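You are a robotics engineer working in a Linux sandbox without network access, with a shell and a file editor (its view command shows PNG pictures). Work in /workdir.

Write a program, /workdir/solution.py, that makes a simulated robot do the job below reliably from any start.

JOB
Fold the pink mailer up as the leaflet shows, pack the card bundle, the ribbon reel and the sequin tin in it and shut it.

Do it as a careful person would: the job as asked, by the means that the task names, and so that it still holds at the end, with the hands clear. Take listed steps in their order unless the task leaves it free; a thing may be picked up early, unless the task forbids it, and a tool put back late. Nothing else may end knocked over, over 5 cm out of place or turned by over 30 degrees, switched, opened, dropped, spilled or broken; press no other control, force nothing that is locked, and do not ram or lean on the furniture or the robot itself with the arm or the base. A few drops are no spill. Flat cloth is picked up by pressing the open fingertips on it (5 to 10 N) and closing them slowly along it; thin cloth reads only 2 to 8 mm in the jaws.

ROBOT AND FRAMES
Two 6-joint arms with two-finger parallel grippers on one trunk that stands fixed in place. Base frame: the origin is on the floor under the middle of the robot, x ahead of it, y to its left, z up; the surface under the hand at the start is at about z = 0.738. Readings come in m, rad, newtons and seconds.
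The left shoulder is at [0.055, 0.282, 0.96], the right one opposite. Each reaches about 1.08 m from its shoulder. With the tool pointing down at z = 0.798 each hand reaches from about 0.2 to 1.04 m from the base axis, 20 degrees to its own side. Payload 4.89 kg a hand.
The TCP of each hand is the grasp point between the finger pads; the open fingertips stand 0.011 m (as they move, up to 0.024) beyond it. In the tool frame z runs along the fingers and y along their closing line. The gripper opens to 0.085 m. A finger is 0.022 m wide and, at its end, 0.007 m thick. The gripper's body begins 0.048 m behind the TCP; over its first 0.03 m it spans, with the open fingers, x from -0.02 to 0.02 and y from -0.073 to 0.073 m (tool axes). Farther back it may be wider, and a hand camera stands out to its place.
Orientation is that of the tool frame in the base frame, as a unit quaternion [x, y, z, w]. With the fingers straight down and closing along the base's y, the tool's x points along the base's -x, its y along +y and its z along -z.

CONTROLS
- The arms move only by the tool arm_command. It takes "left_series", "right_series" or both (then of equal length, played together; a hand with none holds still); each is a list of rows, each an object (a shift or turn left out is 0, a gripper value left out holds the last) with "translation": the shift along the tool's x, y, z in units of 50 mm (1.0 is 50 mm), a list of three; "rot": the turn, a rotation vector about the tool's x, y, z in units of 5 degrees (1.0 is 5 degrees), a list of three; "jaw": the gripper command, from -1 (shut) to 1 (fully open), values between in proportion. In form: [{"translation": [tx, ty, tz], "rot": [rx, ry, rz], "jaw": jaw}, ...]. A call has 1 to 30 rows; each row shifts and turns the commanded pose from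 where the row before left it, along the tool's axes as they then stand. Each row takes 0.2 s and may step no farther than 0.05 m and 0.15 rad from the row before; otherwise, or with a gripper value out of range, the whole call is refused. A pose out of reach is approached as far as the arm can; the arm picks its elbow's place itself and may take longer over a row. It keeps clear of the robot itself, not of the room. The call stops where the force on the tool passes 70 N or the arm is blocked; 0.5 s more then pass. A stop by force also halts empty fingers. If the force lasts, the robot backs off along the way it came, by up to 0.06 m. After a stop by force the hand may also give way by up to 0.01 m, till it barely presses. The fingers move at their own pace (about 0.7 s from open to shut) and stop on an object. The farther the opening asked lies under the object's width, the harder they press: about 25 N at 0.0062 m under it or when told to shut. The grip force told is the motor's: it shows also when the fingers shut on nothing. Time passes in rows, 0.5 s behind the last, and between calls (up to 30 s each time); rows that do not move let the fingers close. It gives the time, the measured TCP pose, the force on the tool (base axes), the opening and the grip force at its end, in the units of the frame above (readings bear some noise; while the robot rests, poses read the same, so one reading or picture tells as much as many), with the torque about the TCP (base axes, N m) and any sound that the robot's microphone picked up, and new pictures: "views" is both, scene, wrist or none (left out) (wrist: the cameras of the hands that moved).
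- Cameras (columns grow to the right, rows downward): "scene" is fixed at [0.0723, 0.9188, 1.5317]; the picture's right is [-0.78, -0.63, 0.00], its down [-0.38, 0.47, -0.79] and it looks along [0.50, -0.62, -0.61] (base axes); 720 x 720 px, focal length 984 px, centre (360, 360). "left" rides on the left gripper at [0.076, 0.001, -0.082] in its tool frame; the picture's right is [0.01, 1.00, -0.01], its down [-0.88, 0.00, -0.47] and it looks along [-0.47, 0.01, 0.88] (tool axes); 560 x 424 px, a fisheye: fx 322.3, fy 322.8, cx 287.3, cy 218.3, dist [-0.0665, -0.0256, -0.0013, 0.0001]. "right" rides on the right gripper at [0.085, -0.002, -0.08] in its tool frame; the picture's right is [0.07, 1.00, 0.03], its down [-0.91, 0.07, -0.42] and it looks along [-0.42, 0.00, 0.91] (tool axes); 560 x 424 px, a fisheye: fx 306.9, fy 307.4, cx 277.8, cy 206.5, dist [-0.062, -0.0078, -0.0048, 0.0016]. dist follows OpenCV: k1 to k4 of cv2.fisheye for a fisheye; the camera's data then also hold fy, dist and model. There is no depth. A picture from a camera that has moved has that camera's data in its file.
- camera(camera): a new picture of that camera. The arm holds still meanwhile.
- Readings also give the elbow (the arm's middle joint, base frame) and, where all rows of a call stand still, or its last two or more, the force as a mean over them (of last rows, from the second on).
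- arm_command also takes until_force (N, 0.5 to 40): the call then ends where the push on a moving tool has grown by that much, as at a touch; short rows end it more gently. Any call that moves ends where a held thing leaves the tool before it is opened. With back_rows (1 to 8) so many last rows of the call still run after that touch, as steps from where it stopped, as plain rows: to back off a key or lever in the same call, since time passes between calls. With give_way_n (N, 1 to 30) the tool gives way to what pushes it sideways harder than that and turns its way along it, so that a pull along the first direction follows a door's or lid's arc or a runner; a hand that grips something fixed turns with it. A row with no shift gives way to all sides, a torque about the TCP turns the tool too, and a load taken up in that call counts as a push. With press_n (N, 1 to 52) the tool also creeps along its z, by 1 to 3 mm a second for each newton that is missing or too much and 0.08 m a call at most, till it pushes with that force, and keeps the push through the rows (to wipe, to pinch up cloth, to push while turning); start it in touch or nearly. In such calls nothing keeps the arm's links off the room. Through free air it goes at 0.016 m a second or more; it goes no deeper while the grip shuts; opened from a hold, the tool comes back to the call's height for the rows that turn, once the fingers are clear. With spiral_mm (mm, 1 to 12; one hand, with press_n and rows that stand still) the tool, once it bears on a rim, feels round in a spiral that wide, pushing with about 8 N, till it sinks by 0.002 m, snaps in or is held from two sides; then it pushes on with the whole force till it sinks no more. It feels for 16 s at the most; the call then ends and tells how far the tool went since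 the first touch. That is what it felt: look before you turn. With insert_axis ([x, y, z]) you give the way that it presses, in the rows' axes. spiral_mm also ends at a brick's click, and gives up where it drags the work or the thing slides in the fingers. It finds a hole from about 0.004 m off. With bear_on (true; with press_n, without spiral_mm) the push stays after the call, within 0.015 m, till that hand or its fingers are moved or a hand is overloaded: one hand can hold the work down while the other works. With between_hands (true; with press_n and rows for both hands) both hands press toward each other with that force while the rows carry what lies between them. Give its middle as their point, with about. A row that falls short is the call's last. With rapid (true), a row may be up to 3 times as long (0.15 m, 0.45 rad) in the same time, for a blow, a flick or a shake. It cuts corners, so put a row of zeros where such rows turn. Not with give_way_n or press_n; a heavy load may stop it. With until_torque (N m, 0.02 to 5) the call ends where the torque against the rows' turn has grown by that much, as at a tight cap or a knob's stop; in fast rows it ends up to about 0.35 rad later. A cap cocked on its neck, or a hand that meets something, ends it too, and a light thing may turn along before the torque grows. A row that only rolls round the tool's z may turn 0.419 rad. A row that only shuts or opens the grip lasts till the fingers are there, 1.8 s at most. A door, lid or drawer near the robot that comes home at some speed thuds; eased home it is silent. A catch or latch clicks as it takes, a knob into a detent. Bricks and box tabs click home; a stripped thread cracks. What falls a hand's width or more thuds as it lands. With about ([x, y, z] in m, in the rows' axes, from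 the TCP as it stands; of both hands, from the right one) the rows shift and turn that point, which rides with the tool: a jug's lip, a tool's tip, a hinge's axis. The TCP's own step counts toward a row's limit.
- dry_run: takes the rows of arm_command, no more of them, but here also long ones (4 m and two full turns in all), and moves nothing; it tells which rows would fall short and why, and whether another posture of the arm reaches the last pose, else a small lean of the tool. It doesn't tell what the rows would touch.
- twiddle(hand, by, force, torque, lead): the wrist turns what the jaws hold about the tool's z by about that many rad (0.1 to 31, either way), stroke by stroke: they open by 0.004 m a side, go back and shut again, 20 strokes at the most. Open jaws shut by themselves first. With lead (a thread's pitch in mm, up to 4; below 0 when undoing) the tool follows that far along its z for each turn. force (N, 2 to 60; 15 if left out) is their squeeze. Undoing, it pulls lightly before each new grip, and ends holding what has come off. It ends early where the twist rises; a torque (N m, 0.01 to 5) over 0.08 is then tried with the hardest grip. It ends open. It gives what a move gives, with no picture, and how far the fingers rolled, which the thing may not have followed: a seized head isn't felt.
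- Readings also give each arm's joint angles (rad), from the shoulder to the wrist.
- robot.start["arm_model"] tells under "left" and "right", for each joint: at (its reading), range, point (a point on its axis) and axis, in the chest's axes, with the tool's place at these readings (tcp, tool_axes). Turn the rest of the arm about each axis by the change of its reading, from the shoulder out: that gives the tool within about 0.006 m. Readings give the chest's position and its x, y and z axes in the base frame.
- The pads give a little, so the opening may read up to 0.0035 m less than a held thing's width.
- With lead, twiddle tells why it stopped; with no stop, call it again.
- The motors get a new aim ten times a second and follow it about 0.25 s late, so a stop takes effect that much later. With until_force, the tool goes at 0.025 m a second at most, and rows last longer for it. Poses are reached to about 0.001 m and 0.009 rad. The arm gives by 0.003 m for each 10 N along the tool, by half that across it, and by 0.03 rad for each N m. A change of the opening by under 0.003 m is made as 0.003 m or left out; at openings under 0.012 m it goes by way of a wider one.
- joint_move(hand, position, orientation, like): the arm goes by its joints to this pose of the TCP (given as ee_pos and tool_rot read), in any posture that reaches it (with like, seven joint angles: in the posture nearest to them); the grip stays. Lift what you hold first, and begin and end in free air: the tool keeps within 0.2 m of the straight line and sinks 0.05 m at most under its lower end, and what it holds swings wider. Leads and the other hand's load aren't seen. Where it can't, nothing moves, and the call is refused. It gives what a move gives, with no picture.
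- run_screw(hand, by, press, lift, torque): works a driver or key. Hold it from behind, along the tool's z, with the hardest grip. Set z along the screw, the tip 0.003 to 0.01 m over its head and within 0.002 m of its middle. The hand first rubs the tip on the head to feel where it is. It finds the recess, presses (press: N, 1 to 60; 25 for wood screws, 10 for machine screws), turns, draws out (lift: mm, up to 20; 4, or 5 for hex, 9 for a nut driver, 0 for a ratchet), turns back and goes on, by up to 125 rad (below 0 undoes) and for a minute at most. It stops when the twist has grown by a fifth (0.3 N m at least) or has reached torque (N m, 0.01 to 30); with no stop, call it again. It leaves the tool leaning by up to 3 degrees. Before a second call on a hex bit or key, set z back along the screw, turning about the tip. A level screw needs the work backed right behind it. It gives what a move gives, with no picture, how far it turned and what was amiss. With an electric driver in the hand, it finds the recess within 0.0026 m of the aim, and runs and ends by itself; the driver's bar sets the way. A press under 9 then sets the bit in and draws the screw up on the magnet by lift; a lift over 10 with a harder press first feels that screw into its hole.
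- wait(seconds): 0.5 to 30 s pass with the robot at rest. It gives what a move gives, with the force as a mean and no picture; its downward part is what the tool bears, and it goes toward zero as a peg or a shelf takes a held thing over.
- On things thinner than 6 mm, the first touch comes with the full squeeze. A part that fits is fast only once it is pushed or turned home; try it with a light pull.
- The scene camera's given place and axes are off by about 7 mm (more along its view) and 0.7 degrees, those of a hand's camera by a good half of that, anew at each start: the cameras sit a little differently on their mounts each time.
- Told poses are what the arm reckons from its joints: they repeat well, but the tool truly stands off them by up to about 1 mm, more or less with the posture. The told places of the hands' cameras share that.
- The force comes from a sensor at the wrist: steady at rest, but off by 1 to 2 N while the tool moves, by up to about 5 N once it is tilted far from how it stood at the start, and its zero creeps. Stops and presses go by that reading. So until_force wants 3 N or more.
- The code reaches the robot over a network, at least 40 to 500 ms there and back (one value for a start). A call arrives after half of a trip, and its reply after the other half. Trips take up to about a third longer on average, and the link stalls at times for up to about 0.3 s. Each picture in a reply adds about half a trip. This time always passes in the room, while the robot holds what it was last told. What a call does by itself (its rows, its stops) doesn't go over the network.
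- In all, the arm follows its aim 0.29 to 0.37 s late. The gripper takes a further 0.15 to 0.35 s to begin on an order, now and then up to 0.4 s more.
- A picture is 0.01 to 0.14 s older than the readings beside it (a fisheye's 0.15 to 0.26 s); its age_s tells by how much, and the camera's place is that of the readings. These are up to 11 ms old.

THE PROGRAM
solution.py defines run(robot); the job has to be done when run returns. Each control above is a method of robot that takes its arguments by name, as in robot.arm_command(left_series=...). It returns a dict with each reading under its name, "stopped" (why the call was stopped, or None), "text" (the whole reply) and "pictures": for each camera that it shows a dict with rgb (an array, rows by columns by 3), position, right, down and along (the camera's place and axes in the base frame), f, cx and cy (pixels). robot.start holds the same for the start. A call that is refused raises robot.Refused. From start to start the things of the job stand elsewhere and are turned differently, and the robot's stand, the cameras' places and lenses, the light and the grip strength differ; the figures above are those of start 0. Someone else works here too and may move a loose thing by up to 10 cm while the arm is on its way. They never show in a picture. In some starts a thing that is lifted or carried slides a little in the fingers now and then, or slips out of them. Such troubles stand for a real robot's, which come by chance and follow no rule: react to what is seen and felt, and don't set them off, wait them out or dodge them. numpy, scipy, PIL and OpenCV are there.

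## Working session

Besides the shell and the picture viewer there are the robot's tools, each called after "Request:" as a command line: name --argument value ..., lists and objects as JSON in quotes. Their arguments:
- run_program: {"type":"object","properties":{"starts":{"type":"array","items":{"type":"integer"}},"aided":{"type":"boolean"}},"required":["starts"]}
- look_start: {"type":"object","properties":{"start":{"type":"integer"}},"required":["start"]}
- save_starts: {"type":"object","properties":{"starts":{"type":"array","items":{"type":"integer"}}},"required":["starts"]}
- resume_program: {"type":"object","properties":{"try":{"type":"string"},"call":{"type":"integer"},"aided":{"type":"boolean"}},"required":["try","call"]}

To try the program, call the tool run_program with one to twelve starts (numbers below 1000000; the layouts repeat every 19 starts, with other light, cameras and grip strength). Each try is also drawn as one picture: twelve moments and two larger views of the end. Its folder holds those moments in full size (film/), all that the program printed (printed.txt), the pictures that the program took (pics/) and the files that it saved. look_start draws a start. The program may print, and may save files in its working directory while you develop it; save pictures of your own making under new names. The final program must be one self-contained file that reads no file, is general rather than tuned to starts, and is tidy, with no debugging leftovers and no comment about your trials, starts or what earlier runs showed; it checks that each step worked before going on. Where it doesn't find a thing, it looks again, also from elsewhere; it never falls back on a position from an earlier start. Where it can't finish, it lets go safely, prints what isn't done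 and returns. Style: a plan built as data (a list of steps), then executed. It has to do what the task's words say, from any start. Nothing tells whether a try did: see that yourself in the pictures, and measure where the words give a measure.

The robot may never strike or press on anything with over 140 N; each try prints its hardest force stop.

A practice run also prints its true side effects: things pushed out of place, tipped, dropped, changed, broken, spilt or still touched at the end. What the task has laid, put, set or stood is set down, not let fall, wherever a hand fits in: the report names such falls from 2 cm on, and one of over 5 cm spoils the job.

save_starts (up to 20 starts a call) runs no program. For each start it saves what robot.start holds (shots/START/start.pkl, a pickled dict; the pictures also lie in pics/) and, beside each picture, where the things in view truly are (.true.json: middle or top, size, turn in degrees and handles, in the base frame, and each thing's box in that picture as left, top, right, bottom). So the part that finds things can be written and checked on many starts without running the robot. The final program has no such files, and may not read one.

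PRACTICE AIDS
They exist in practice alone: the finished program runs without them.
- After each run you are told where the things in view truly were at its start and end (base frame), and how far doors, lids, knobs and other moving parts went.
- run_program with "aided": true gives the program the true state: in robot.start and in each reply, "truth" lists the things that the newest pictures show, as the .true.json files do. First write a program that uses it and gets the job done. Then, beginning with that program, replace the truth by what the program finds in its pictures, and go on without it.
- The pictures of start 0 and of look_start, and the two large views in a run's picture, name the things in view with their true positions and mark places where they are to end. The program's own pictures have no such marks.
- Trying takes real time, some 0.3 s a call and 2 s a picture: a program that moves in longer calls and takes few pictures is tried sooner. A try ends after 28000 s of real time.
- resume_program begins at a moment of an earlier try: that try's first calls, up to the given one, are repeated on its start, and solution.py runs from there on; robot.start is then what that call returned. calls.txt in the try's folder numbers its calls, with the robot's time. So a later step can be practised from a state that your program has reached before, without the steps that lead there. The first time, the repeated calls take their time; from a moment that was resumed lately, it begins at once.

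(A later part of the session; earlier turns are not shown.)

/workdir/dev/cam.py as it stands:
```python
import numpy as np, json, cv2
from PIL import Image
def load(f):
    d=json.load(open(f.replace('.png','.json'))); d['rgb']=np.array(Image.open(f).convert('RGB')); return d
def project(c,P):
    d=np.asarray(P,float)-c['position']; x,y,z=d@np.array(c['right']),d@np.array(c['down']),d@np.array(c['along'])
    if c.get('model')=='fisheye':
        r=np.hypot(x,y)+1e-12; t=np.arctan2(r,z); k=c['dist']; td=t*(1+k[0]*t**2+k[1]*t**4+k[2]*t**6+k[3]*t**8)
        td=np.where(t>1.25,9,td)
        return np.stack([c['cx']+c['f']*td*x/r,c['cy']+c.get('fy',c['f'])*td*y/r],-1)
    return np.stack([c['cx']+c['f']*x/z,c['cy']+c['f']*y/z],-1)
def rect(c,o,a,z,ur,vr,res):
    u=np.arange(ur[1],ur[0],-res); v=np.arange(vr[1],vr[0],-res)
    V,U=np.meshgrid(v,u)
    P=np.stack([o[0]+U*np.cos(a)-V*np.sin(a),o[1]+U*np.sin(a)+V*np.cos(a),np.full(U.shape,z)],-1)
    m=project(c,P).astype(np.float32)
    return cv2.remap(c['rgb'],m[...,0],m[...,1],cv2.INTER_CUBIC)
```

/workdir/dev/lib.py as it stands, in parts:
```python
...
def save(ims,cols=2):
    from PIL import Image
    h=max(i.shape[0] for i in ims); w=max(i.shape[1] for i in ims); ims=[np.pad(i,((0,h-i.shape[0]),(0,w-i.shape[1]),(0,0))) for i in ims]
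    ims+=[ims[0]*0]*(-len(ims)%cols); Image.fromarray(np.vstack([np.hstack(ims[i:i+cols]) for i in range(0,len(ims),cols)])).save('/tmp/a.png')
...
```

```bash
cd /workdir && cat src/d_moves.py src/h_plan.py; cat dev/build.py; cat dev/r dev/l
```

```text
# ------------------------------------------------------ looking and holding

@dataclass
class Job:
    """What the steps share."""
    arms: Arms
    cameras: dict                                # {name: Camera}
    mailer: Optional[Mailer] = None
    gifts: dict = field(default_factory=dict)    # {name: Gift}
    packed: set = field(default_factory=set)     # the names of those in the mailer
    gift_side: int = RIGHT                       # of the mailer, as they first lie

    @property
    def near(self):
        """The side whose arm stands nearer to the mailer."""
        return min(HAND, key=lambda side: np.linalg.norm(self.arms.base[side] - self.mailer.origin))

    def views(self):
        """The pictures that came with the last reply."""
        return [View(picture, self.cameras[name]) for name, picture in sorted(self.arms.reply["pictures"].items())]


def view_pose(job, side, target, offset, camera_side):
    """A pose within reach that has the hand's camera at about this offset from a target, looking at it."""
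    upright, home = tool_axes(camera_side), job.arms.homeward(side, target + offset)

    def looking(nearer):
        eye = target + offset + nearer * home
        axes = Rotation.align_vectors([target - eye], [upright @ (-0.36, 0, 1)])[0].as_matrix() @ upright
        return [Pose(eye - axes @ CAMERA, axes, OPEN)]

    return job.arms.easiest(side, map(looking, sorted(np.arange(-0.2, 0.41, 0.04), key=abs)))[0]


def outward(job, side):
    """The level direction from the mailer to where this hand waits."""
    return toward(np.clip(job.mailer.yaw, 0, 30) + side * 97)


def standby(job, side):
    """Where a hand waits: to its own side of the mailer, with its camera on it."""
    out = outward(job, side)
    return view_pose(job, side, job.mailer.origin + UP * 0.05, 0.29 * (out + UP), out)


def room(job, side, poses):
    """How much a hand has to spare at these poses, of its reach and of its gap to the obstacles and the gifts."""
    balls, radii = job.arms.swept(side, poses)
    return min(job.arms.slack(side, poses), job.arms.clearance(side, poses),
               *((gift.distances(balls) - radii).min() for gift in job.gifts.values()))


def approach(job, goals, height=0.1):
    """Brings hands down to {side: pose} from this height over it, if from there the mailer is still in its place."""
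    job.arms.travel({side: [job.arms.within_reach(side, pose.shifted(UP * height))] for side, pose in goals.items()},
                    rest=1, views="both")
    if has_moved(job.mailer, job.views()):
        raise Failed("the mailer has been moved")
    job.arms.travel({side: [pose] for side, pose in goals.items()})


def withdraw(job):
    """Draws both hands back along their fingers and on to standby, where they take pictures."""
    arms, level = job.arms, job.mailer.origin[2] + job.mailer.top + 0.025
    for hindered in range(3):
        clear = {side: aim.backed(np.clip(level - arms.tip(side)[2], 0, 0.1)).shifted(UP * 0.03 * hindered)
                 for side, aim in arms.aim.items()}
        with suppress(Failed):
            return arms.travel({side: [arms.within_reach(side, clear[side]), standby(job, side)] for side in HAND},
                               rest=2, views="both")
    raise Failed("the hands cannot get clear")


def let_go(job):
    """Sets a held gift down, opens the hands that hold something, and eases both off what they touch."""
    arms = job.arms
    arms.resync(*HAND)
    for side in filter(arms.gripping, HAND):
        with suppress(Failed):
            if arms.opening(side) > 0.035 and all(map(job.mailer.rolled, HAND)):
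                arms.feel(side, UP * (job.mailer.origin[2] - arms.tip(side)[2]), 4, step=0.005)
            arms.set_jaws(side, min(OPEN, arms.opening(side) + 0.02))
    with suppress(Failed):
        arms.travel({side: [aim.backed(0.03)] for side, aim in arms.aim.items()}, step=0.01)


def pinch(job, side, pose, what):
    """Shuts a hand at this pose on one layer of card."""
    job.arms.move({side: [pose.opened(0)]}, rest=5)
    if not 0.0005 < job.arms.opening(side) < 0.006:
        raise Failed(f"{what} is not in the jaws")


def survey_poses(job, side):
    """Views of the blank from near and far, with the camera on different sides of the hand."""
    mailer, out = job.mailer, outward(job, side)
    ahead, middle = np.cross(out, side * UP), mailer.world(U * 0.06)
    return [view_pose(job, side, middle, 0.2 * out - 0.1 * ahead + 0.44 * UP, -ahead - out),
            view_pose(job, side, mailer.origin + 0.07 * out, 0.11 * out - 0.06 * ahead + 0.23 * UP, 0.3 * out - ahead),
            view_pose(job, side, mailer.world(U * 0.17), 0.16 * out - 0.1 * ahead + 0.26 * UP, out - ahead),
            standby(job, side)]


def lookouts(job, views, spot):
    """Gives these views, and then others from high over the table, first as far ahead as a spot on it."""
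    yield views
    for farther, aside in ((0, 0.2), (-0.17, 0.16), (0.2, 0.16), (0, 0.28)):
        ahead = np.clip(spot[0] + farther, 0.4, 0.95)
        poses = {side: view_pose(job, side, np.array([ahead, side * aside, spot[2]]), 0.46 * UP - 0.07 * U, -U) for side in HAND}
        job.arms.travel({side: [job.arms.within_reach(side, aim.shifted(UP * max(0, spot[2] + 0.3 - aim.at[2]))), poses[side]]
                         for side, aim in job.arms.aim.items()}, rest=2, views="both")
        yield job.views()


def find_mailer(job, model):
    """Looks all over the table for a mailer that is folded about as this model is."""
    for views in lookouts(job, job.views(), model.origin):
        found = search(model, views)
        if overlap(found, views) > 1500:
            return found
    raise Failed("the mailer is not to be seen")


def find_gifts(job, views):
    """Looks all over the table for the gifts that are still to be packed. The next one must be found anew."""
    names = [name for name in GIFTS if name not in job.packed]
    table, found = job.mailer.origin[2], {}
    ahead = job.gifts[names[0]].top[0] if job.gifts else job.mailer.origin[0]
    for views in lookouts(job, views, (ahead, 0, table)):
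        found.update(spot_gifts([name for name in names if name not in found], views, (0.65, 0, table + TRAY + GIFT_HEIGHT), 0.48))
        if names[0] in found and len({**job.gifts, **found}) == len(GIFTS):
            return job.gifts.update(found)
    raise Failed(f"the {next(name for name in names if name not in found)} is not to be seen")


def find_obstacles(job):
    """Looks down on both sides of the mailer, from the corners of a small square, for what is in the arms' way."""
    arms, origin, views = job.arms, job.mailer.origin, []
    poses = {side: view_pose(job, side, origin + (0.12, side * 0.44, 0), 0.6 * UP, side * V) for side in HAND}
    for back, inward in product((0, 0.04), repeat=2):
        arms.travel({side: [pose.shifted(-back * U - inward * side * V)] for side, pose in poses.items()}, rest=2, views="wrist")
        views.append(job.views())
    arms.obstacles = np.vstack([tall_points(of_hand, origin[2]) for of_hand in zip(*views)])


def survey(job):
    """Finds the blank and what stands near it, measures it and the cameras' mounts from all round, and finds the gifts."""
    job.mailer = find_mailer(job, job.mailer or Mailer(np.array([0.6, 0, TABLE]), 0, *USUAL_MAILER))
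    views = job.views()[:2]
    find_obstacles(job)
    for number, poses in enumerate(zip(*(survey_poses(job, side) for side in HAND))):
        job.arms.travel({side: [pose] for side, pose in zip(HAND, poses)}, rest=2, views="wrist" if number < 3 else "both")
        views += job.views()
    mailer, agreeing = fit_mailer(job.mailer, views, (0.025, 0.012, 0.005, 0.003), survey=True)
    if agreeing < 1400:
        for camera in job.cameras.values():
            camera.mount[:] = 0
        raise Failed("the views of the blank do not agree")
    job.mailer = mailer
    find_gifts(job, views)
    job.gift_side = LEFT if job.gifts[BUNDLE].top[1] > mailer.origin[1] else RIGHT


def review(job, worked=()):
    """Takes the hands away and measures where the mailer is now and how its panels stand."""
    for _ in range(3):
        withdraw(job)
        found = measure(job.mailer, job.views(), worked)
        job.mailer = found or find_mailer(job, job.mailer)
        if found:
            return
    raise Failed("the mailer does not look as it should")


# ---------------------------------------------------------------- the plan

class Step(NamedTuple):
    what: str
    act: Callable
    args: tuple = ()
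    folds: dict = {}    # {panel: (the angle at which it should rest afterward, the least that will do)}


def ears(side):
    return {(kind, side): (88, 70) for kind in ("back ear", "front ear")}


PLAN = [
    Step("find and measure the blank and the gifts", survey),
    Step("lay the blank where its back wall is in reach", place_blank),
    Step("raise the back wall", raise_back_wall, (), {BACK: (75, 55)}),
    Step("slide the mailer to where its other walls are in reach", place_for_walls),
    Step("raise the front wall", raise_front_wall, (), {FRONT: (72, 55)}),
    Step("fold the left ears in", fold_ears, (LEFT,), ears(LEFT)),
    Step("fold the right ears in", fold_ears, (RIGHT,), ears(RIGHT)),
    Step("raise the left side wall", raise_side_wall, (LEFT,), {("outer", LEFT): (52, 38)}),
    Step("raise the right side wall", raise_side_wall, (RIGHT,), {("outer", RIGHT): (52, 38)}),
    Step("roll the right side wall over", roll_side_wall, (RIGHT,), {("outer", RIGHT): (90, 70)}),
    Step("roll the left side wall over", roll_side_wall, (LEFT,), {("outer", LEFT): (90, 70)}),
    Step("slide the mailer to where its lid is in reach", place_for_lid),
    Step("pack the card bundle", pack, (BUNDLE,)),
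    Step("pack the ribbon reel", pack, (REEL,)),
    Step("pack the sequin tin", pack, (TIN,)),
    Step("fold the lid's left wing", fold_wing, (LEFT,), {("wing", LEFT): (95, 85)}),
    Step("fold the lid's right wing", fold_wing, (RIGHT,), {("wing", RIGHT): (95, 85)}),
    Step("fold the tuck flap", fold_tuck, (), {TUCK: (50, 33)}),
    Step("shut the lid", shut_lid, (), {LID: (91, 88), TUCK: (90, 60)}),
]
ATTEMPTS = 4


def attempt(job, step):
    """Does a step once, and looks at what came of it."""
    try:
        step.act(job, *step.args)
        job.mailer.folds.update({panel: usual for panel, (usual, _) in step.folds.items()})
    except Failed:
        let_go(job)
        raise
    finally:
        if job.mailer:
            review(job, list(step.folds))
    for panel, (_, least) in step.folds.items():
        if job.mailer.folds[panel] < least:
            raise Failed(f"the {panel[0]} panel stands at only {job.mailer.folds[panel]:.0f} degrees")


def carry_out(job, step):
    """Gives whether a step got done."""
    for _ in range(ATTEMPTS):
        try:
            attempt(job, step)
            return True
        except Failed as trouble:
            print(f"Could not {step.what}: {trouble}")
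    return False


def run(robot):
    job = Job(Arms(robot), {name: Camera(picture) for name, picture in robot.start["pictures"].items()})
    for number, step in enumerate(PLAN):
        if not carry_out(job, step):
            print("Not done: " + "; ".join(step.what for step in PLAN[number:]) + ".")
            return
    print("The mailer is folded, packed and shut.")
#!/usr/bin/env python3
"""build.py final | build.py 'steps' [run call]"""
import sys,glob,os
os.chdir('/workdir')
src=''.join(open(f).read() for f in sorted(glob.glob('src/*.py')))
if sys.argv[1]!='final':
    state,n0=None,0
    if len(sys.argv)>2:
        n0=int(sys.argv[3]); state=open(glob.glob(f'runs/{sys.argv[2]}*/**/state_{n0}.txt',recursive=True)[0]).read()
    src+=f"\nATTEMPTS={os.environ.get('N','ATTEMPTS')}"+open('dev/hooks.py').read()+(open('dev/extra.py').read() if os.path.exists('dev/extra.py') else '')+f"\ndef run(robot):\n    return dev_run(robot,[{sys.argv[1]}],{state!r},{n0})\n"
compile(src,'solution.py','exec'); open('solution.py','w').write(src)
#!/bin/bash
# r [run]: failures and end state of each try of the newest run
r=${1:-$(ls /workdir/runs | tail -1 | cut -d_ -f1)}; for d in $(ls -dv /workdir/runs/${r}_*); do echo "# $(basename $d) (L$(( ${d##*start} % 19 ))) $(grep -h '^== end' $d/log.txt | sed -E 's/ (F|B|[LR](fe|be|o|t|i|w))=(8[6-9]|9[0-7])//g; s/== end//')"; grep -hE "^FAILED|Error" $d/log.txt | cut -c1-${2:-150}; done
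#!/bin/bash
# l [start] [grep pattern] : log of the newest run of that start
d=$(ls -d /workdir/runs/*_start${1:-*} | tail -1); echo $d; grep -E "${2:-.}" $(find $d -name log.txt)
```

```bash
cd /workdir && ls runs/071_start163/ runs/071_start163/pics | grep -v json | tail -62 | tr '\n' ' '; cat dev/lib.py | head -60
```

```text
093_scene.png 094_left.png 094_right.png 094_scene.png 110_left.png 110_right.png 110_scene.png 111_left.png 111_right.png 111_scene.png 112_left.png 112_right.png 112_scene.png 122_left.png 122_right.png 122_scene.png 123_left.png 123_right.png 123_scene.png 133_left.png 133_right.png 133_scene.png 134_left.png 134_scene.png 160_left.png 160_right.png 160_scene.png 161_right.png 161_scene.png 169_left.png 169_right.png 169_scene.png 170_right.png 170_scene.png 178_left.png 178_right.png 178_scene.png 179_left.png 179_right.png 179_scene.png 180_right.png 180_scene.png 184_left.png 184_right.png 184_scene.png 185_left.png 185_right.png 185_scene.png 186_left.png 186_right.png 186_scene.png 187_right.png 187_scene.png 190_left.png 190_right.png 190_scene.png 191_left.png 191_right.png 191_scene.png 192_left.png 192_right.png 192_scene.png import os; os.environ["OPENBLAS_NUM_THREADS"]="1"
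import sys,glob,json,types,pickle,numpy as np,cv2
sys.path.insert(0,'/workdir/dev')
import cam
S=types.ModuleType('S'); sys.modules['S']=S
exec(compile(''.join(open(f).read() for f in sorted(glob.glob('/workdir/src/*.py'))),'src','exec'),S.__dict__)
def truth(n):
    T={}
    for c in ['scene','left','right']:
        for t in json.load(open(f'/workdir/shots/{n}/pics/000_{c}.true.json'))['things']: T[t['name'].replace('pink mailer','').strip()]=t
    return T
def true_mailer(n):
    T={}
    for k in (n%19,n%19+19,n): T.update(truth(k))
    m=T['']; a=m['yaw']+90
    for p,q in (('right wall top','left wall top'),('right outer wall','left outer wall')):
        if p in T and q in T: a=S.heading(np.subtract(T[q]['pivot'],T[p]['pivot']))-90; break
    H=2*np.linalg.norm(np.subtract(T['back wall']['centre'],T['back wall']['pivot']))
    Hs=[np.linalg.norm(np.subtract(T[sd+' wall top']['pivot'],T[sd+' outer wall']['pivot']))+0.0005 for sd in ('left','right') if sd+' wall top' in T and sd+' outer wall' in T]
    return S.Mailer(np.array(m['centre'])-[0,0,.0013],a,m['size'][0],m['size'][1],np.mean(Hs) if Hs else H)
def views(files,mounts=None):
    mounts=mounts if mounts is not None else {}
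    return [S.View(cam.load(f),mounts.setdefault(f[:-4].split('_')[-1],mounts.get(f[:-4].split('_')[-1]) or S.Camera(cam.load(os.path.dirname(f)+'/000_'+f.split('_')[-1])))) for f in files],mounts
def top(v,m,ur,vr,res,z=0.0025):
    Vv,Uu=np.meshgrid(np.arange(vr[1],vr[0],-res),np.arange(ur[1],ur[0],-res))
    p=v.pixels(m.world(np.stack([Uu,Vv,Uu*0+z],-1))).astype(np.float32)
    return cv2.remap(v.picture['rgb'],p[...,0],p[...,1],cv2.INTER_CUBIC)
def draw(v,m,k=2):
    im=cv2.resize(v.picture['rgb'],None,fx=k,fy=k,interpolation=cv2.INTER_CUBIC)
    for p in S.PANELS:
        o=m.world(m.folded(p,m.outline(p))); o=np.concatenate([np.linspace(a,b,8) for a,b in zip(o,np.roll(o,-1,0))])
        cv2.polylines(im,[(((v.pixels(o)+.5)*k-.5)*8).astype(np.int32)],True,(0,0,255),1,cv2.LINE_AA,3)
    for q in S.match_edges(m,v,.004)[1]: cv2.circle(im,tuple(int(x) for x in (q+.5)*k),1,(0,255,0),-1)
    return im
def save(ims,cols=2):
    from PIL import Image
    h=max(i.shape[0] for i in ims); w=max(i.shape[1] for i in ims); ims=[np.pad(i,((0,h-i.shape[0]),(0,w-i.shape[1]),(0,0))) for i in ims]
    ims+=[ims[0]*0]*(-len(ims)%cols); Image.fromarray(np.vstack([np.hstack(ims[i:i+cols]) for i in range(0,len(ims),cols)])).save('/tmp/a.png')
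def diff(f,m): return f"d={np.round(m.local(f.origin)*1000,1)} yaw={f.yaw-m.yaw:.2f} LWH={np.round(1000*np.array([f.length-m.length,f.width-m.width,f.height-m.height]),1)}"
import base64,os
def seen(run):
    """[(record, true mailer with folds, files)] for each reply with pictures"""
    d=glob.glob(f'/workdir/runs/{run}')[0]; out=[]; ids=sorted({f.split('_')[0] for f in os.listdir(d+'/pics')},key=int)
    names={S.FRONT:'front wall',S.BACK:'back wall',S.LID:'lid',S.TUCK:'tuck flap',**{(k,sd):h+' '+n for sd,h in S.HAND.items() for k,n in (('front ear','front ear'),('back ear','back ear'),('outer','outer wall'),('rim','wall top'),('inner','inner wall'),('wing','lid wing'))}}
    for i,l in enumerate(open(d+'/seen.txt')):
        r=pickle.loads(base64.b64decode(l)); T=r['T']; n=int(d.split('start')[1])%19; m=true_mailer(n); t=T['']; a=t['yaw']+90
        if 'right outer wall' in T and 'left outer wall' in T:
            b=S.heading(np.subtract(T['left outer wall']['pivot'],T['right outer wall']['pivot']))-90
            if abs(S.wrapped(b-a))<1: a+=S.wrapped(b-a)/2
        m.length,m.width=t['size'][:2]
        m.origin=np.array(t['centre'])-[0,0,.0013]; m.yaw=a; m.folds={p:T[k]['now'] for p,k in names.items() if k in T}
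        out.append((r,m,sorted(glob.glob(f'{d}/pics/{ids[i+1]}_*.png'))))
    return out
if os.path.exists('/tmp/a.png'): os.remove('/tmp/a.png')
np.set_printoptions(suppress=True,linewidth=200)
def pmap(f,xs):
    return multiprocessing.Pool(2).map(f,xs,1)
def errs(f,m): return [*(m.local(f.origin)*1000),S.wrapped(f.yaw-m.yaw),*(1000*np.array([f.length-m.length,f.width-m.width,f.height-m.height]))]
def surveyed(run):
```

```bash
cd /workdir && python3 - <<'E'
import sys; sys.path.insert(0,'dev')
from lib import *
d='runs/071_start163/pics/'
ims=[]
for n in ('160','169','178','179','184'):
    for c in ('left','right','scene'):
        im=cam.load(d+f'{n}_{c}.png')['rgb']
        im=im[60:300,160:400] if c!='scene' else im[300:560,160:420]
        im=cv2.resize(im,(330,330),interpolation=cv2.INTER_CUBIC); cv2.putText(im,n+c,(4,20),0,.7,(255,255,0),2); ims.append(im)
ims=[ims[3*j+i] for i in range(3) for j in range(5)]
save(ims,5)
E
cat dev/hooks.py; ls runs/071_start163
```

```text
# ===== development hooks =====
import builtins, time as _time, pickle as _pickle, base64 as _b64, traceback as _tb, sys as _sys
def log(*a):
    with open('log.txt','a') as f: builtins.print(*a,file=f)
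class Spy:
    def __init__(s,robot,n0):
        s.r=robot; s.start=robot.start; s.Refused=robot.Refused; s.n=n0; s.T={}; s.job=None; s.old={}; s.note(robot.start); s.verbose=True; s.step=''
    def note(s,r):
        new={t['name'].replace('pink mailer','').strip():t for t in r.get('truth',[])}
        s.T.update(new)
        if s.job and s.job.mailer:
            for w,sg in (('back',1),('front',-1)):
                ax=[s.job.mailer.axes.T@new[k]['axis'] for k in ('left '+w+' ear','right '+w+' ear') if k in new]
                if w+' wall' not in new and ax and w+' wall' in s.T:
                    a=sum(x*np.sign(x[2]+1e-9) for x in ax); s.T[w+' wall']=dict(s.T[w+' wall'],now=float(np.degrees(np.arctan2(a[2],sg*a[0])))%180 if a[2]>.05 else 0)
    def joints(s,every=False):
        ab={'front wall':'F','back wall':'B','lid':'lid','tuck flap':'tuck'}
        for sd in ('left','right'):
            for k,v in (('front ear','fe'),('back ear','be'),('outer wall','o'),('wall top','t'),('inner wall','i'),('lid wing','w')): ab[sd+' '+k]=sd[0].upper()+v
        out=[]
        for k,v in ab.items():
            if k in s.T and (abs(s.T[k]['now']-s.old.get(k,0))>=1.5 or every and abs(s.T[k]['now'])>1): out.append(f"{v}={s.T[k]['now']:.0f}"); s.old[k]=s.T[k]['now']
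        if '' in s.T and s.job and s.job.mailer:
            m=s.T['']; M=s.job.mailer; d=M.local(m['centre'])*1000; st=np.array([*d,wrapped(m['yaw']+90-M.yaw),m['tilt']])
            if every or np.abs(st-s.old.get('',0)).max()>1.3: out.append(f"|box({d[0]:.0f},{d[1]:.0f},{d[2]:.0f}) y{st[3]:.0f} t{m['tilt']}"); s.old['']=st
        return ' '.join(out)
    def __getattr__(s,name):
        f=getattr(s.r,name)
        def call(**k):
            r=f(**k); s.n+=1; s.note(r)
            if r.get('pictures'):
                with open('seen.txt','a') as g: builtins.print(_b64.b64encode(_pickle.dumps(dict(n=s.n,step=s.step,model=freeze(s.job.mailer),T=s.T,fresh=[t['name'] for t in r.get('truth',[])],open={h:r.get(h+'_opening') for h in HAND.values()}))).decode(),file=g)
            fr=_sys._getframe(1)
            while 'self' in fr.f_locals: fr=fr.f_back
            o=f"{s.n} {fr.f_code.co_name[:12]}:{fr.f_lineno-fr.f_code.co_firstlineno} "
            for sd,h in HAND.items():
                if (h+'_series' in k or name=='wait') and s.job and s.job.mailer:
                    A=s.job.mailer.axes; F=A.T@r[h+'_ft_force']; e=A.T@(r[h+'_ee_pos']-s.job.arms.aim[sd].at)*1000
                    o+=f"{h[0]}"+(f" F({F[0]:.0f},{F[1]:.0f},{F[2]:.0f})" if np.abs(F).max()>1.8 else '')+(f" e({e[0]:.0f},{e[1]:.0f},{e[2]:.0f})" if np.abs(e).max()>1.5 else '')+(f" o{r[h+'_opening']*1000:.1f}" if r[h+'_opening']>0.0002 else '')+"; "
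                elif s.job and s.job.mailer and name!='camera' and np.abs(r[h+'_ft_force']).max()>6:
                    A=s.job.mailer.axes; F=A.T@r[h+'_ft_force']; d=A.T@np.subtract(r[h+'_ee_pos'],s.job.arms.reply[h+'_ee_pos'])*1000
                    if np.abs(F-s.old.get(h,0)).max()>2.5 or np.abs(d).max()>1: o+=f"[{h[0]} F({F[0]:.0f},{F[1]:.0f},{F[2]:.0f})"+(f" d({d[0]:.0f},{d[1]:.0f},{d[2]:.0f})" if np.abs(d).max()>1 else '')+"] "; s.old[h]=F
            extra=[l for l in r['text'].split('\n') if l and not l.startswith(('time','left_','right_','chest','left joints','right joints')) and 'picture' not in l and 'camera' not in l]
            extra=['touch' if 'as much as was asked' in e else 'LEFT-TOOL' if 'left the tool' in e else e[:130] for e in extra]
            if s.verbose or [e for e in extra if e!='touch']: log(o+s.joints(),*extra)
            return r
        return call
def snap(job,*cams):
    for c in cams or ('scene',): job.arms.robot.camera(camera=c)
NAMES={FRONT:'front wall',BACK:'back wall',LID:'lid',TUCK:'tuck flap',**{(k,sd):h+' '+n for sd,h in HAND.items() for k,n in (('front ear','front ear'),('back ear','back ear'),('outer','outer wall'),('rim','wall top'),('inner','inner wall'),('wing','lid wing'))}}
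def watch(spy):
    G=globals(); _measure,_fit,_has_moved,_fit_gift,_let_go,_attempt=measure,fit_mailer,has_moved,fit_gift,let_go,attempt; last={}
    def w_fit(*a,**k):
        r=_fit(*a,**k); last['n']=r[1]
        if k.get('survey') and '' in spy.T: log('  survey',r[1],np.round(1000*np.subtract([r[0].length,r[0].width],spy.T['']['size'][:2]),1))
        return r
    def w_measure(m,views,worked=()):
        f=_measure(m,views,worked); T=spy.T
        log('  seen',last['n'],*([f"{NAMES[p]}={f.folds[p]:.0f}/{T.get(NAMES[p],{}).get('now',np.nan):.0f}" for p in f.folds if p in worked or NAMES[p] in T and abs(T[NAMES[p]]['now']-f.folds[p])>6 and f.springy(p)] if f else ['NONE']))
        return f
    def w_moved(m,views):
        for k in GIFTS:
            p=spy.job.arms.pose(spy.job.gift_side)
            if k in spy.step: log('  inhand',np.round(1000*(spy.T[k]['centre']-p.at)@p.axes),spy.T[k].get('tilt'))
        f=settle(m,views); d=np.linalg.norm(f.origin-m.origin); q=overlap(m,views)/max(1,overlap(f,views))
        if q<.9: log(f'  moved? {d*1000:.0f}mm {q:.2f}')
        return _has_moved(m,views) if d>.008 else False
    def w_gift(g,*a):
        f=_fit_gift(g,*a); t=spy.T.get(g.name)
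        log('  gift',g.name,f and t and np.round(1000*np.array([*(f.top-t['centre'])[:2],f.width-t['size'][1]]),1)); return f
    def w_let_go(job):
        log('TROUBLE',repr(_sys.exc_info()[1]),spy.joints(True),gift_log(job)); snap(job,'scene','left','right'); _let_go(job)
    def w_attempt(job,step):
        spy.step=step.act.__name__+str(step.args); log('==',step.act.__name__,*step.args,f"t={job.arms.reply['time']:.0f} call={spy.n}",spy.joints(True),gift_log(job))
        try: _attempt(job,step)
        except Failed as e: log('FAILED',spy.step,f'call={spy.n}',str(e)[:100]); raise
        finally: save_state(job)
    G.update(measure=w_measure,fit_mailer=w_fit,has_moved=w_moved,fit_gift=w_gift,let_go=w_let_go,attempt=w_attempt)
def gift_log(job):
    T=job.arms.robot.T
    return ' '.join(f"{k[:4]}{np.round(job.mailer.local(T[k]['centre'])*1000).astype(int).tolist()}t{T[k].get('tilt')}" for k in (BUNDLE,REEL,TIN) if k in T and job.mailer and abs(job.mailer.local(T[k]['centre'])[1])<.15)
def P(a,b=None): return PLAN[a:b]
def dev_run(robot,steps,state=None,n0=0,verbose=True):
    spy=Spy(robot,n0); spy.verbose=verbose; job=Job(Arms(spy),{} if state else {k:Camera(p) for k,p in robot.start['pictures'].items()}); spy.job=job; t0=_time.time(); watch(spy)
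    if state:
        d=_pickle.loads(_b64.b64decode(state)); job.arms.aim={k:Pose(*v) for k,v in d.pop('aim').items()}
        spy.T={**d.pop('T'),**spy.T}
        for k,v in d.items(): setattr(job,k,thaw(v))
    ok=False
    try: ok=all(carry_out(job,step if isinstance(step,Step) else Step('x',step[0],step[1:])) for step in steps)
    except Exception: log('FAILED CRASH',_tb.format_exc())
    log('== end','DONE' if ok else 'GAVE UP',f"t={job.arms.reply['time']:.0f} real={_time.time()-t0:.0f} call={spy.n}",spy.joints(True),gift_log(job))
    return job
def save_state(job):
    spy=job.arms.robot; d={k:freeze(v) for k,v in vars(job).items() if k!='arms'}; d['T']=spy.T
    d['aim']={k:tuple(v) for k,v in job.arms.aim.items()}
    open(f'state_{spy.n}.txt','w').write(_b64.b64encode(_pickle.dumps(d)).decode())
def freeze(v):
    if isinstance(v,(Mailer,Gift,Camera)): return ('@',type(v).__name__,{k:freeze(x) for k,x in vars(v).items()})
    if isinstance(v,dict): return {k:freeze(x) for k,x in v.items()}
    if isinstance(v,list): return [freeze(x) for x in v]
    return v
def thaw(v):
    if isinstance(v,tuple) and len(v)==3 and isinstance(v[0],str) and v[0]=='@':
        o=object.__new__(globals()[v[1]]); vars(o).update({k:thaw(x) for k,x in v[2].items()}); return o
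    if isinstance(v,dict): return {k:thaw(x) for k,x in v.items()}
    if isinstance(v,list): return [thaw(x) for x in v]
    return v
calls.txt
film
film.png
pics
printed.txt
solution.py
```

View /tmp/a.png

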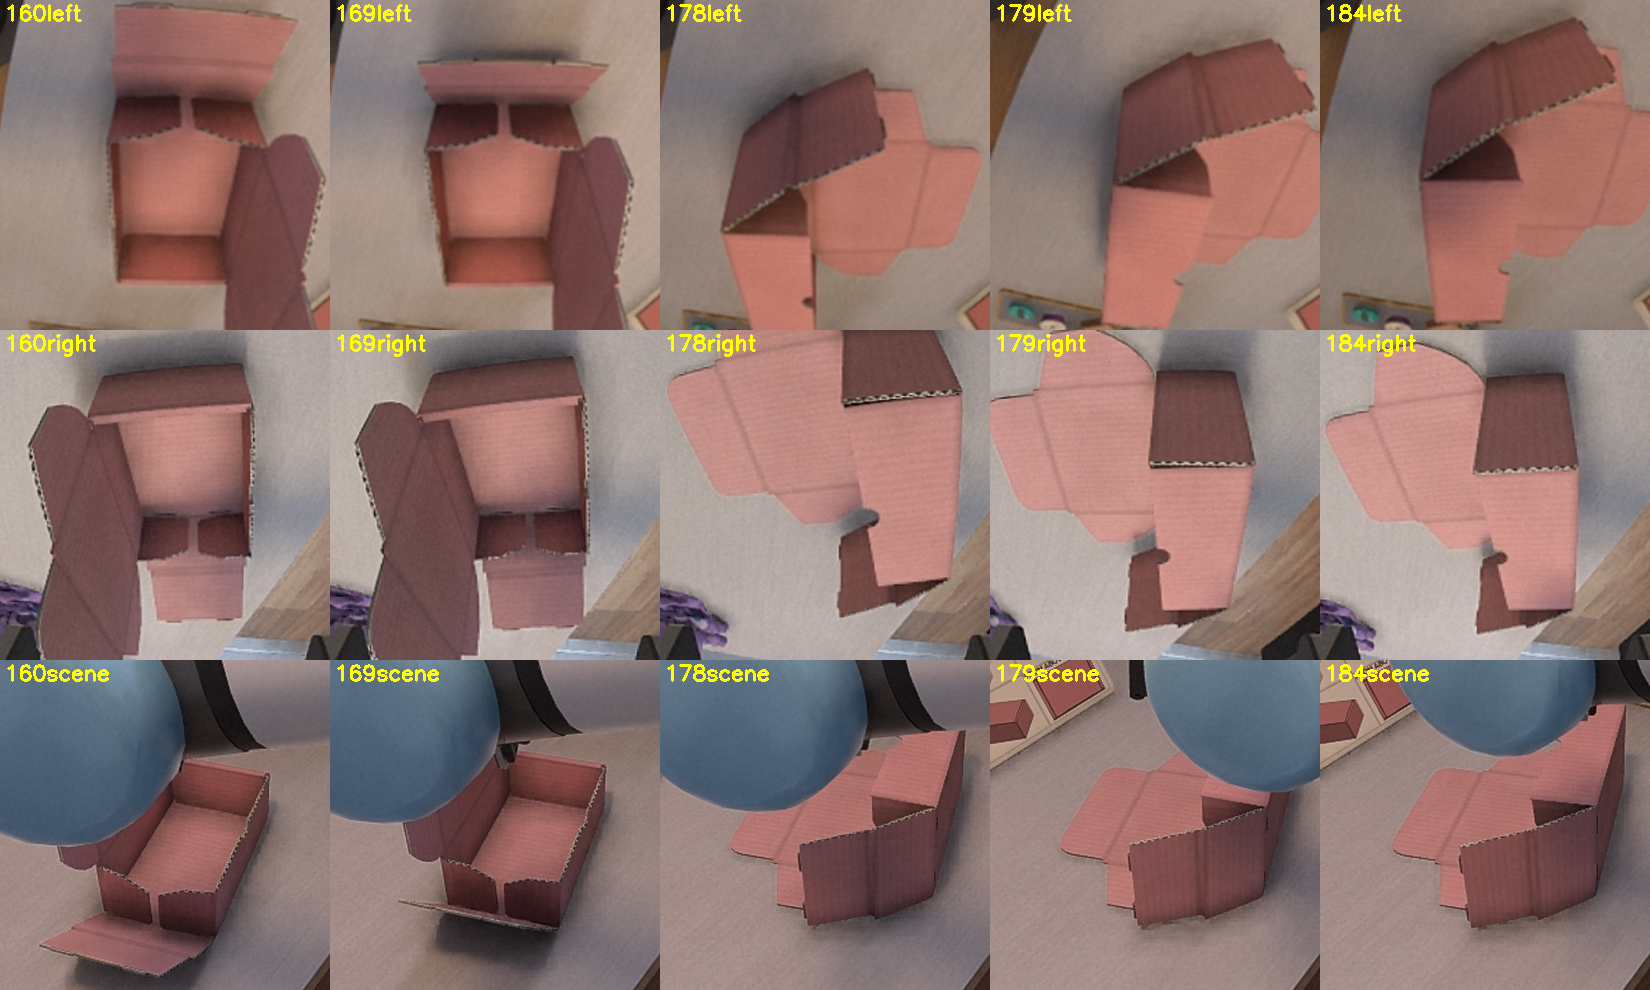

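```bash
cd /workdir
python3 dev/build.py '*P(0,11)'; ls dev/extra.py 2>/dev/null; cat src/b_mailer.py
```

```text
# ------------------------------------------------------------------ mailer

@dataclass
class Mailer:
    """The mailer as rigid panels on hinges. A point is named by where it lies in the flat blank."""
    origin: np.ndarray      # on the table, under the middle of the floor
    yaw: float
    length: float           # of the floor, along V
    width: float            # of the floor, along U
    height: float
    folds: dict = field(default_factory=dict)    # {panel: angle of its crease}

    @property
    def axes(self):
        return turn(UP, self.yaw)

    @property
    def ear_line(self):
        return self.length / 2 - 0.0032

    @property
    def ear_length(self):
        return 0.462 * self.width

    @property
    def roll_line(self):
        return self.length / 2 + self.height - 0.0005

    @property
    def side_end(self):
        return self.roll_line + RIM + self.height - 0.0015

    @property
    def lid_line(self):
        return self.width / 2 + self.height - 0.0005

    @property
    def tuck_line(self):
        return self.lid_line + self.width - 0.003

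    @property
    def tuck_length(self):
        return self.height - 0.006

    @property
    def wing_line(self):
        return self.length / 2 - 0.0108

    @property
    def wing_depth(self):
        return self.height - 0.01

    @property
    def top(self):
        """The height of the highest corner."""
        return max(self.folded(panel, self.outline(panel))[:, 2].max() for panel in PANELS)

    def rolled(self, side):
        return self.folds.get(("rim", side)) == 90

    def springy(self, panel):
        """Whether a panel has been bent and is not locked by a rolled side wall."""
        if panel in (FRONT, BACK):
            return panel in self.folds and not any(map(self.rolled, HAND))
        return BACK in self.folds if panel == LID else panel in self.folds and not self.rolled(panel[1])

    def hinge(self, panel):
        """A panel's parent, a point of its crease and the way it runs from there. A panel is (kind, side)."""
        kind, side = panel
        return {
            "front": (None, -self.width / 2 * U, -U),
            "back": (None, self.width / 2 * U, U),
            "lid": (BACK, self.lid_line * U, U),
            "tuck": (LID, self.tuck_line * U, U),
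            "wing": (LID, side * self.wing_line * V, side * V),
            "front ear": (FRONT, side * self.ear_line * V, side * V),
            "back ear": (BACK, side * self.ear_line * V, side * V),
            "outer": (None, side * self.length / 2 * V, side * V),
            "rim": (("outer", side), side * self.roll_line * V, side * V),
            "inner": (("rim", side), side * (self.roll_line + RIM) * V, side * V),
        }[kind]

    def outline(self, panel):
        """The corners of a panel, or for None of the floor, in the flat blank."""
        kind, side = panel or ("floor", 0)
        wall, height, width, ear, wing = self.width / 2, self.height, self.width, self.ear_length, self.wing_depth
        quarter = np.radians([0, 22, 45, 68, 90])
        ear_shape = [(wall + 0.002, 0), (wall + 0.003, ear), (wall + height - 0.018, ear),
                     (wall + height - 0.0045, 0.55 * ear), (wall + height - 0.002, 0)]
        wing_shape = [(0.001, 0), (0.09 * width, 0.41 * wing), (0.24 * width, 0.74 * wing), (0.44 * width, wing),
                      (0.75 * width, wing), (width - 0.009, 0)]
        tuck_shape = [(0, 0), *zip(self.tuck_length - 0.014 * (1 - np.sin(quarter)), 0.014 * (np.cos(quarter) - 1))]
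        half = np.array({
            "floor": [(-wall, self.length / 2), (wall, self.length / 2)],
            "front": [(-wall, self.ear_line), (-wall - height, self.ear_line)],
            "back": [(wall, self.ear_line), (self.lid_line, self.ear_line)],
            "lid": [(self.lid_line, self.wing_line), (self.tuck_line, self.wing_line)],
            "tuck": np.add(tuck_shape, (self.tuck_line, self.wing_line - 0.005)),
            "wing": np.add(wing_shape, (self.lid_line, self.wing_line)),
            "front ear": np.add(ear_shape, (0, self.ear_line)) * (-1, 1),
            "back ear": np.add(ear_shape, (0, self.ear_line)),
            "outer": [(wall + 0.001, self.length / 2), (wall + 0.001, self.roll_line)],
            "rim": [(wall - 0.001, self.roll_line), (wall - 0.001, self.roll_line + RIM)],
            "inner": [(wall - 0.003, self.roll_line + RIM), (wall - 0.0057, self.side_end)],
        }[kind])
        if not side:
            half = np.vstack([half, half[::-1] * (1, -1)])
        elif kind in ("outer", "rim", "inner"):
            half = np.vstack([half, half[::-1] * (-1, 1)])
        return np.column_stack([half * (1, side or 1), np.full(len(half), BOARD / 2)])

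    def placing(self, panel, folds=None):
        """The turn and shift that take a panel from the flat blank to where these folds put it."""
        folds = {**self.folds, **(folds or {})}
        axes, shift = np.eye(3), np.zeros(3)
        while panel is not None:
            parent, point, outward = self.hinge(panel)
            if folds.get(panel):
                pivot = point + UP * BOARD / 2
                fold = turn(np.cross(outward, UP), folds[panel])
                axes, shift = fold @ axes, fold @ (shift - pivot) + pivot
            panel = parent
        return axes, shift

    def folded(self, panel, points, folds=None):
        """Where points of a panel lie in the mailer's frame."""
        axes, shift = self.placing(panel, folds)
        return np.asarray(points, float) @ axes.T + shift

    def world(self, points):
        return self.origin + np.asarray(points, float) @ self.axes.T

    def local(self, points):
        return (np.asarray(points, float) - self.origin) @ self.axes

    def distances(self, points):
        """About how far these points of the base frame are from the card."""
        each = []
        for panel in PANELS:
            (axes, shift), corners = self.placing(panel), self.outline(panel)
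            flat = (self.local(points) - shift) @ axes
            each.append(np.linalg.norm(flat - np.clip(flat, corners.min(axis=0), corners.max(axis=0)), axis=-1))
        return np.min(each, axis=0)

    def pose(self, point, axes, opening=0.0):
        """As tip_pose, for a point and axes in the mailer's frame."""
        return tip_pose(self.world(point), self.axes @ axes, opening)


USUAL_MAILER = 0.196, 0.121, 0.07
FRONT, BACK, LID, TUCK = ("front", 0), ("back", 0), ("lid", 0), ("tuck", 0)
PANELS = [None, FRONT, BACK, LID, TUCK] + [
    (kind, side) for kind in ("wing", "front ear", "back ear", "outer", "rim", "inner") for side in HAND]


@dataclass
class Gift:
    """A thing to pack: a flat block or a flat disc."""
    name: str
    top: np.ndarray         # the middle of its upper face
    length: float
    width: float
    yaw: Optional[float]    # of its length; None for a disc

    def distances(self, points):
        """How far these points of the base frame are from it."""
        offsets = (points - self.top) @ turn(UP, self.yaw or 0)
        if self.yaw is None:
            beyond = [np.hypot(offsets[:, 0], offsets[:, 1]) - self.width / 2]
        else:
            beyond = [abs(offsets[:, 0]) - self.length / 2, abs(offsets[:, 1]) - self.width / 2]
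        return np.linalg.norm(np.maximum([*beyond, offsets[:, 2]], 0), axis=0)


GIFTS = BUNDLE, REEL, TIN = "card bundle", "ribbon reel", "sequin tin"
GIFT_HEIGHT = 0.017
```

Request:
run_program --starts '[163,164]' --aided true

```text
start 163: the program ran to its end; ended at 466 s after 155 calls; force stops 0; side effects: none; picture: runs/072_start163/film.png
truly, at the start (base frame, m): pink mailer middle [0.531, 0.099, 0.748], turned -157.0 degrees; card bundle middle [0.615, -0.301, 0.761], turned 137.0 degrees; pink mailer inside top [0.533, 0.095, 0.75], turned -157.0 degrees; ribbon reel middle [0.518, -0.309, 0.762], turned 140.0 degrees; sequin tin middle [0.455, -0.292, 0.761], turned -78.0 degrees; pink mailer back wall middle [0.57, 0.006, 0.748], turned to -0.0 degrees (shut 90.0, open 0.0); succulent middle [0.611, -0.535, 0.797], turned 69.0 degrees; pink mailer front wall middle [0.493, 0.192, 0.748], turned to 0.0 degrees (shut 90.0, open 0.0); pink mailer left outer wall middle [0.661, 0.153, 0.748], turned to 0.0 degrees (shut 90.0, open 0.0); gift board middle [0.539, -0.309, 0.75], turned -85.0 degrees; spray bottle middle [0.774, -0.518, 0.882], turned 46.0 degrees; pink mailer left back ear middle [0.689, 0.058, 0.748], turned to 0.0 degrees (shut 90.0, open 0.0); pink mailer left front ear middle [0.613, 0.241, 0.748], turned to -0.0 degrees (shut 90.0, open 0.0); pink mailer right outer wall middle [0.402, 0.045, 0.748], turned to -0.0 degrees (shut 90.0, open 0.0); pink mailer left wall top middle [0.697, 0.168, 0.748], turned to 0.0 degrees (shut 90.0, open 0.0); pink mailer right back ear middle [0.449, -0.042, 0.748], turned to 0.0 degrees (shut 90.0, open 0.0)
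truly, at the end (base frame, m): pink mailer middle [0.555, 0.166, 0.748], turned -75.0 degrees; card bundle middle [0.615, -0.301, 0.761], turned 137.0 degrees; pink mailer inside top [0.56, 0.167, 0.75], turned -75.0 degrees; ribbon reel middle [0.518, -0.309, 0.762], turned 140.0 degrees; sequin tin middle [0.455, -0.292, 0.761], turned -78.0 degrees; pink mailer right lid wing middle [0.65, 0.067, 0.883], turned to 0.0 degrees (shut 90.0, open 0.0); pink mailer left lid wing middle [0.589, 0.299, 0.883], turned to -0.8 degrees (shut 90.0, open 0.0); pink mailer tuck flap middle [0.621, 0.183, 0.978], turned to -0.0 degrees (shut 90.0, open 0.0); pink mailer left wall top middle [0.529, 0.264, 0.819], turned to 93.8 degrees (shut 90.0, open 0.0); pink mailer right wall top middle [0.581, 0.068, 0.819], turned to 93.3 degrees (shut 90.0, open 0.0); pink mailer lid middle [0.619, 0.183, 0.883], turned to -0.8 degrees (shut 90.0, open 0.0); pink mailer left outer wall middle [0.529, 0.267, 0.784], turned to 89.6 degrees (shut 90.0, open 0.0); pink mailer right outer wall middle [0.582, 0.065, 0.784], turned to 89.6 degrees (shut 90.0, open 0.0); pink mailer left front ear middle [0.494, 0.255, 0.783], turned to 89.6 degrees (shut 90.0, open 0.0); pink mailer right front ear middle [0.546, 0.059, 0.783], turned to 89.6 degrees (shut 90.0, open 0.0); pink mailer left inner wall middle [0.53, 0.261, 0.784], turned to 85.7 degrees (shut 90.0, open 0.0)
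truly, parts that move: pink mailer back wall turns from 90 (shut) to 0 (open) degrees: -0 at the start, -0 to 135.6 on the way, 89.9 at the end; pink mailer front wall turns from 90 (shut) to 0 (open) degrees: 0 at the start, 0 to 131.5 on the way, 89.1 at the end; pink mailer left outer wall turns from 90 (shut) to 0 (open) degrees: 0 at the start, 0 to 93.4 on the way, 89.6 at the end; pink mailer left back ear turns from 90 (shut) to 0 (open) degrees: 0 at the start, -1.7 to 154.3 on the way, 89.6 at the end; pink mailer left front ear turns from 90 (shut) to 0 (open) degrees: -0 at the start, -0 to 151.6 on the way, 89.6 at the end; pink mailer right outer wall turns from 90 (shut) to 0 (open) degrees: -0 at the start, -0 to 93.8 on the way, 89.6 at the end; pink mailer left wall top turns from 90 (shut) to 0 (open) degrees: 0 at the start, 0 to 99.3 on the way, 93.8 at the end; pink mailer right back ear turns from 90 (shut) to 0 (open) degrees: 0 at the start, -1.7 to 158.8 on the way, 89.6 at the end

start 164: the program ran to its end; ended at 483 s after 149 calls; force stops 0; side effects: none; picture: runs/072_start164/film.png
truly, at the start (base frame, m): pink mailer middle [0.573, 0.204, 0.737], turned -77.0 degrees; card bundle middle [0.732, -0.002, 0.75], turned 84.0 degrees; pink mailer inside top [0.577, 0.205, 0.739], turned -77.0 degrees; ribbon reel middle [0.771, -0.108, 0.75], turned 51.0 degrees; sequin tin middle [0.8, -0.171, 0.751], turned 123.0 degrees; pink mailer left back ear middle [0.634, 0.35, 0.737], turned to 0.0 degrees (shut 90.0, open 0.0); pink mailer left outer wall middle [0.542, 0.339, 0.737], turned to -0.0 degrees (shut 90.0, open 0.0); pink mailer left wall top middle [0.533, 0.375, 0.737], turned to 0.0 degrees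 (shut 90.0, open 0.0); pink mailer left inner wall middle [0.525, 0.411, 0.737], turned to 0.0 degrees (shut 90.0, open 0.0); pink mailer right inner wall middle [0.621, -0.003, 0.737], turned to 0.0 degrees (shut 90.0, open 0.0); pink mailer left lid wing middle [0.727, 0.361, 0.737], turned to 0.0 degrees (shut 90.0, open 0.0); pink mailer left front ear middle [0.454, 0.308, 0.737], turned to -0.0 degrees (shut 90.0, open 0.0); pink mailer back wall middle [0.664, 0.225, 0.737], turned to -0.0 degrees (shut 90.0, open 0.0); pink mailer right wall top middle [0.613, 0.032, 0.737], turned to 0.0 degrees (shut 90.0, open 0.0); pink mailer right front ear middle [0.512, 0.058, 0.737], turned to -0.0 degrees (shut 90.0, open 0.0); pink mailer right outer wall middle [0.605, 0.068, 0.737], turned to -0.0 degrees (shut 90.0, open 0.0)
truly, at the end (base frame, m): pink mailer middle [0.574, 0.207, 0.737], turned -83.0 degrees; card bundle middle [0.732, -0.003, 0.75], turned 84.0 degrees; pink mailer inside top [0.578, 0.207, 0.739], turned -83.0 degrees; ribbon reel middle [0.771, -0.109, 0.75], turned 51.0 degrees; sequin tin middle [0.8, -0.172, 0.751], turned 123.0 degrees; pink mailer right lid wing middle [0.65, 0.096, 0.863], turned to -0.8 degrees (shut 90.0, open 0.0); pink mailer left lid wing middle [0.621, 0.332, 0.863], turned to -0.6 degrees (shut 90.0, open 0.0); pink mailer tuck flap middle [0.637, 0.214, 0.951], turned to -0.0 degrees (shut 90.0, open 0.0); pink mailer right wall top middle [0.586, 0.105, 0.805], turned to 92.0 degrees (shut 90.0, open 0.0); pink mailer left wall top middle [0.561, 0.308, 0.805], turned to 93.8 degrees (shut 90.0, open 0.0); pink mailer lid middle [0.635, 0.214, 0.863], turned to -0.5 degrees (shut 90.0, open 0.0); pink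 mailer right outer wall middle [0.586, 0.102, 0.771], turned to 89.6 degrees (shut 90.0, open 0.0); pink mailer left outer wall middle [0.561, 0.311, 0.771], turned to 89.6 degrees (shut 90.0, open 0.0); pink mailer right front ear middle [0.553, 0.101, 0.77], turned to 89.5 degrees (shut 90.0, open 0.0); pink mailer right inner wall middle [0.585, 0.109, 0.771], turned to 87.4 degrees (shut 90.0, open 0.0); pink mailer left inner wall middle [0.562, 0.304, 0.771], turned to 85.6 degrees (shut 90.0, open 0.0)
truly, parts that move: pink mailer left back ear turns from 90 (shut) to 0 (open) degrees: 0 at the start, -2.6 to 156.7 on the way, 89.5 at the end; pink mailer left outer wall turns from 90 (shut) to 0 (open) degrees: -0 at the start, -0 to 93.9 on the way, 89.6 at the end; pink mailer left wall top turns from 90 (shut) to 0 (open) degrees: 0 at the start, 0 to 99.4 on the way, 93.8 at the end; pink mailer left inner wall turns from 90 (shut) to 0 (open) degrees: 0 at the start, 0 to 107.7 on the way, 85.6 at the end; pink mailer right inner wall turns from 90 (shut) to 0 (open) degrees: 0 at the start, 0 to 106.9 on the way, 87.4 at the end; pink mailer left lid wing turns from 90 (shut) to 0 (open) degrees: 0 at the start, -0.6 to 8.6 on the way, -0.6 at the end; pink mailer left front ear turns from 90 (shut) to 0 (open) degrees: -0 at the start, -0 to 150.9 on the way, 89.5 at the end; pink mailer back wall turns from 90 (shut) to 0 (open) degrees: -0 at the start, -0 to 136.3 on the way, 87.7 at the end
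```

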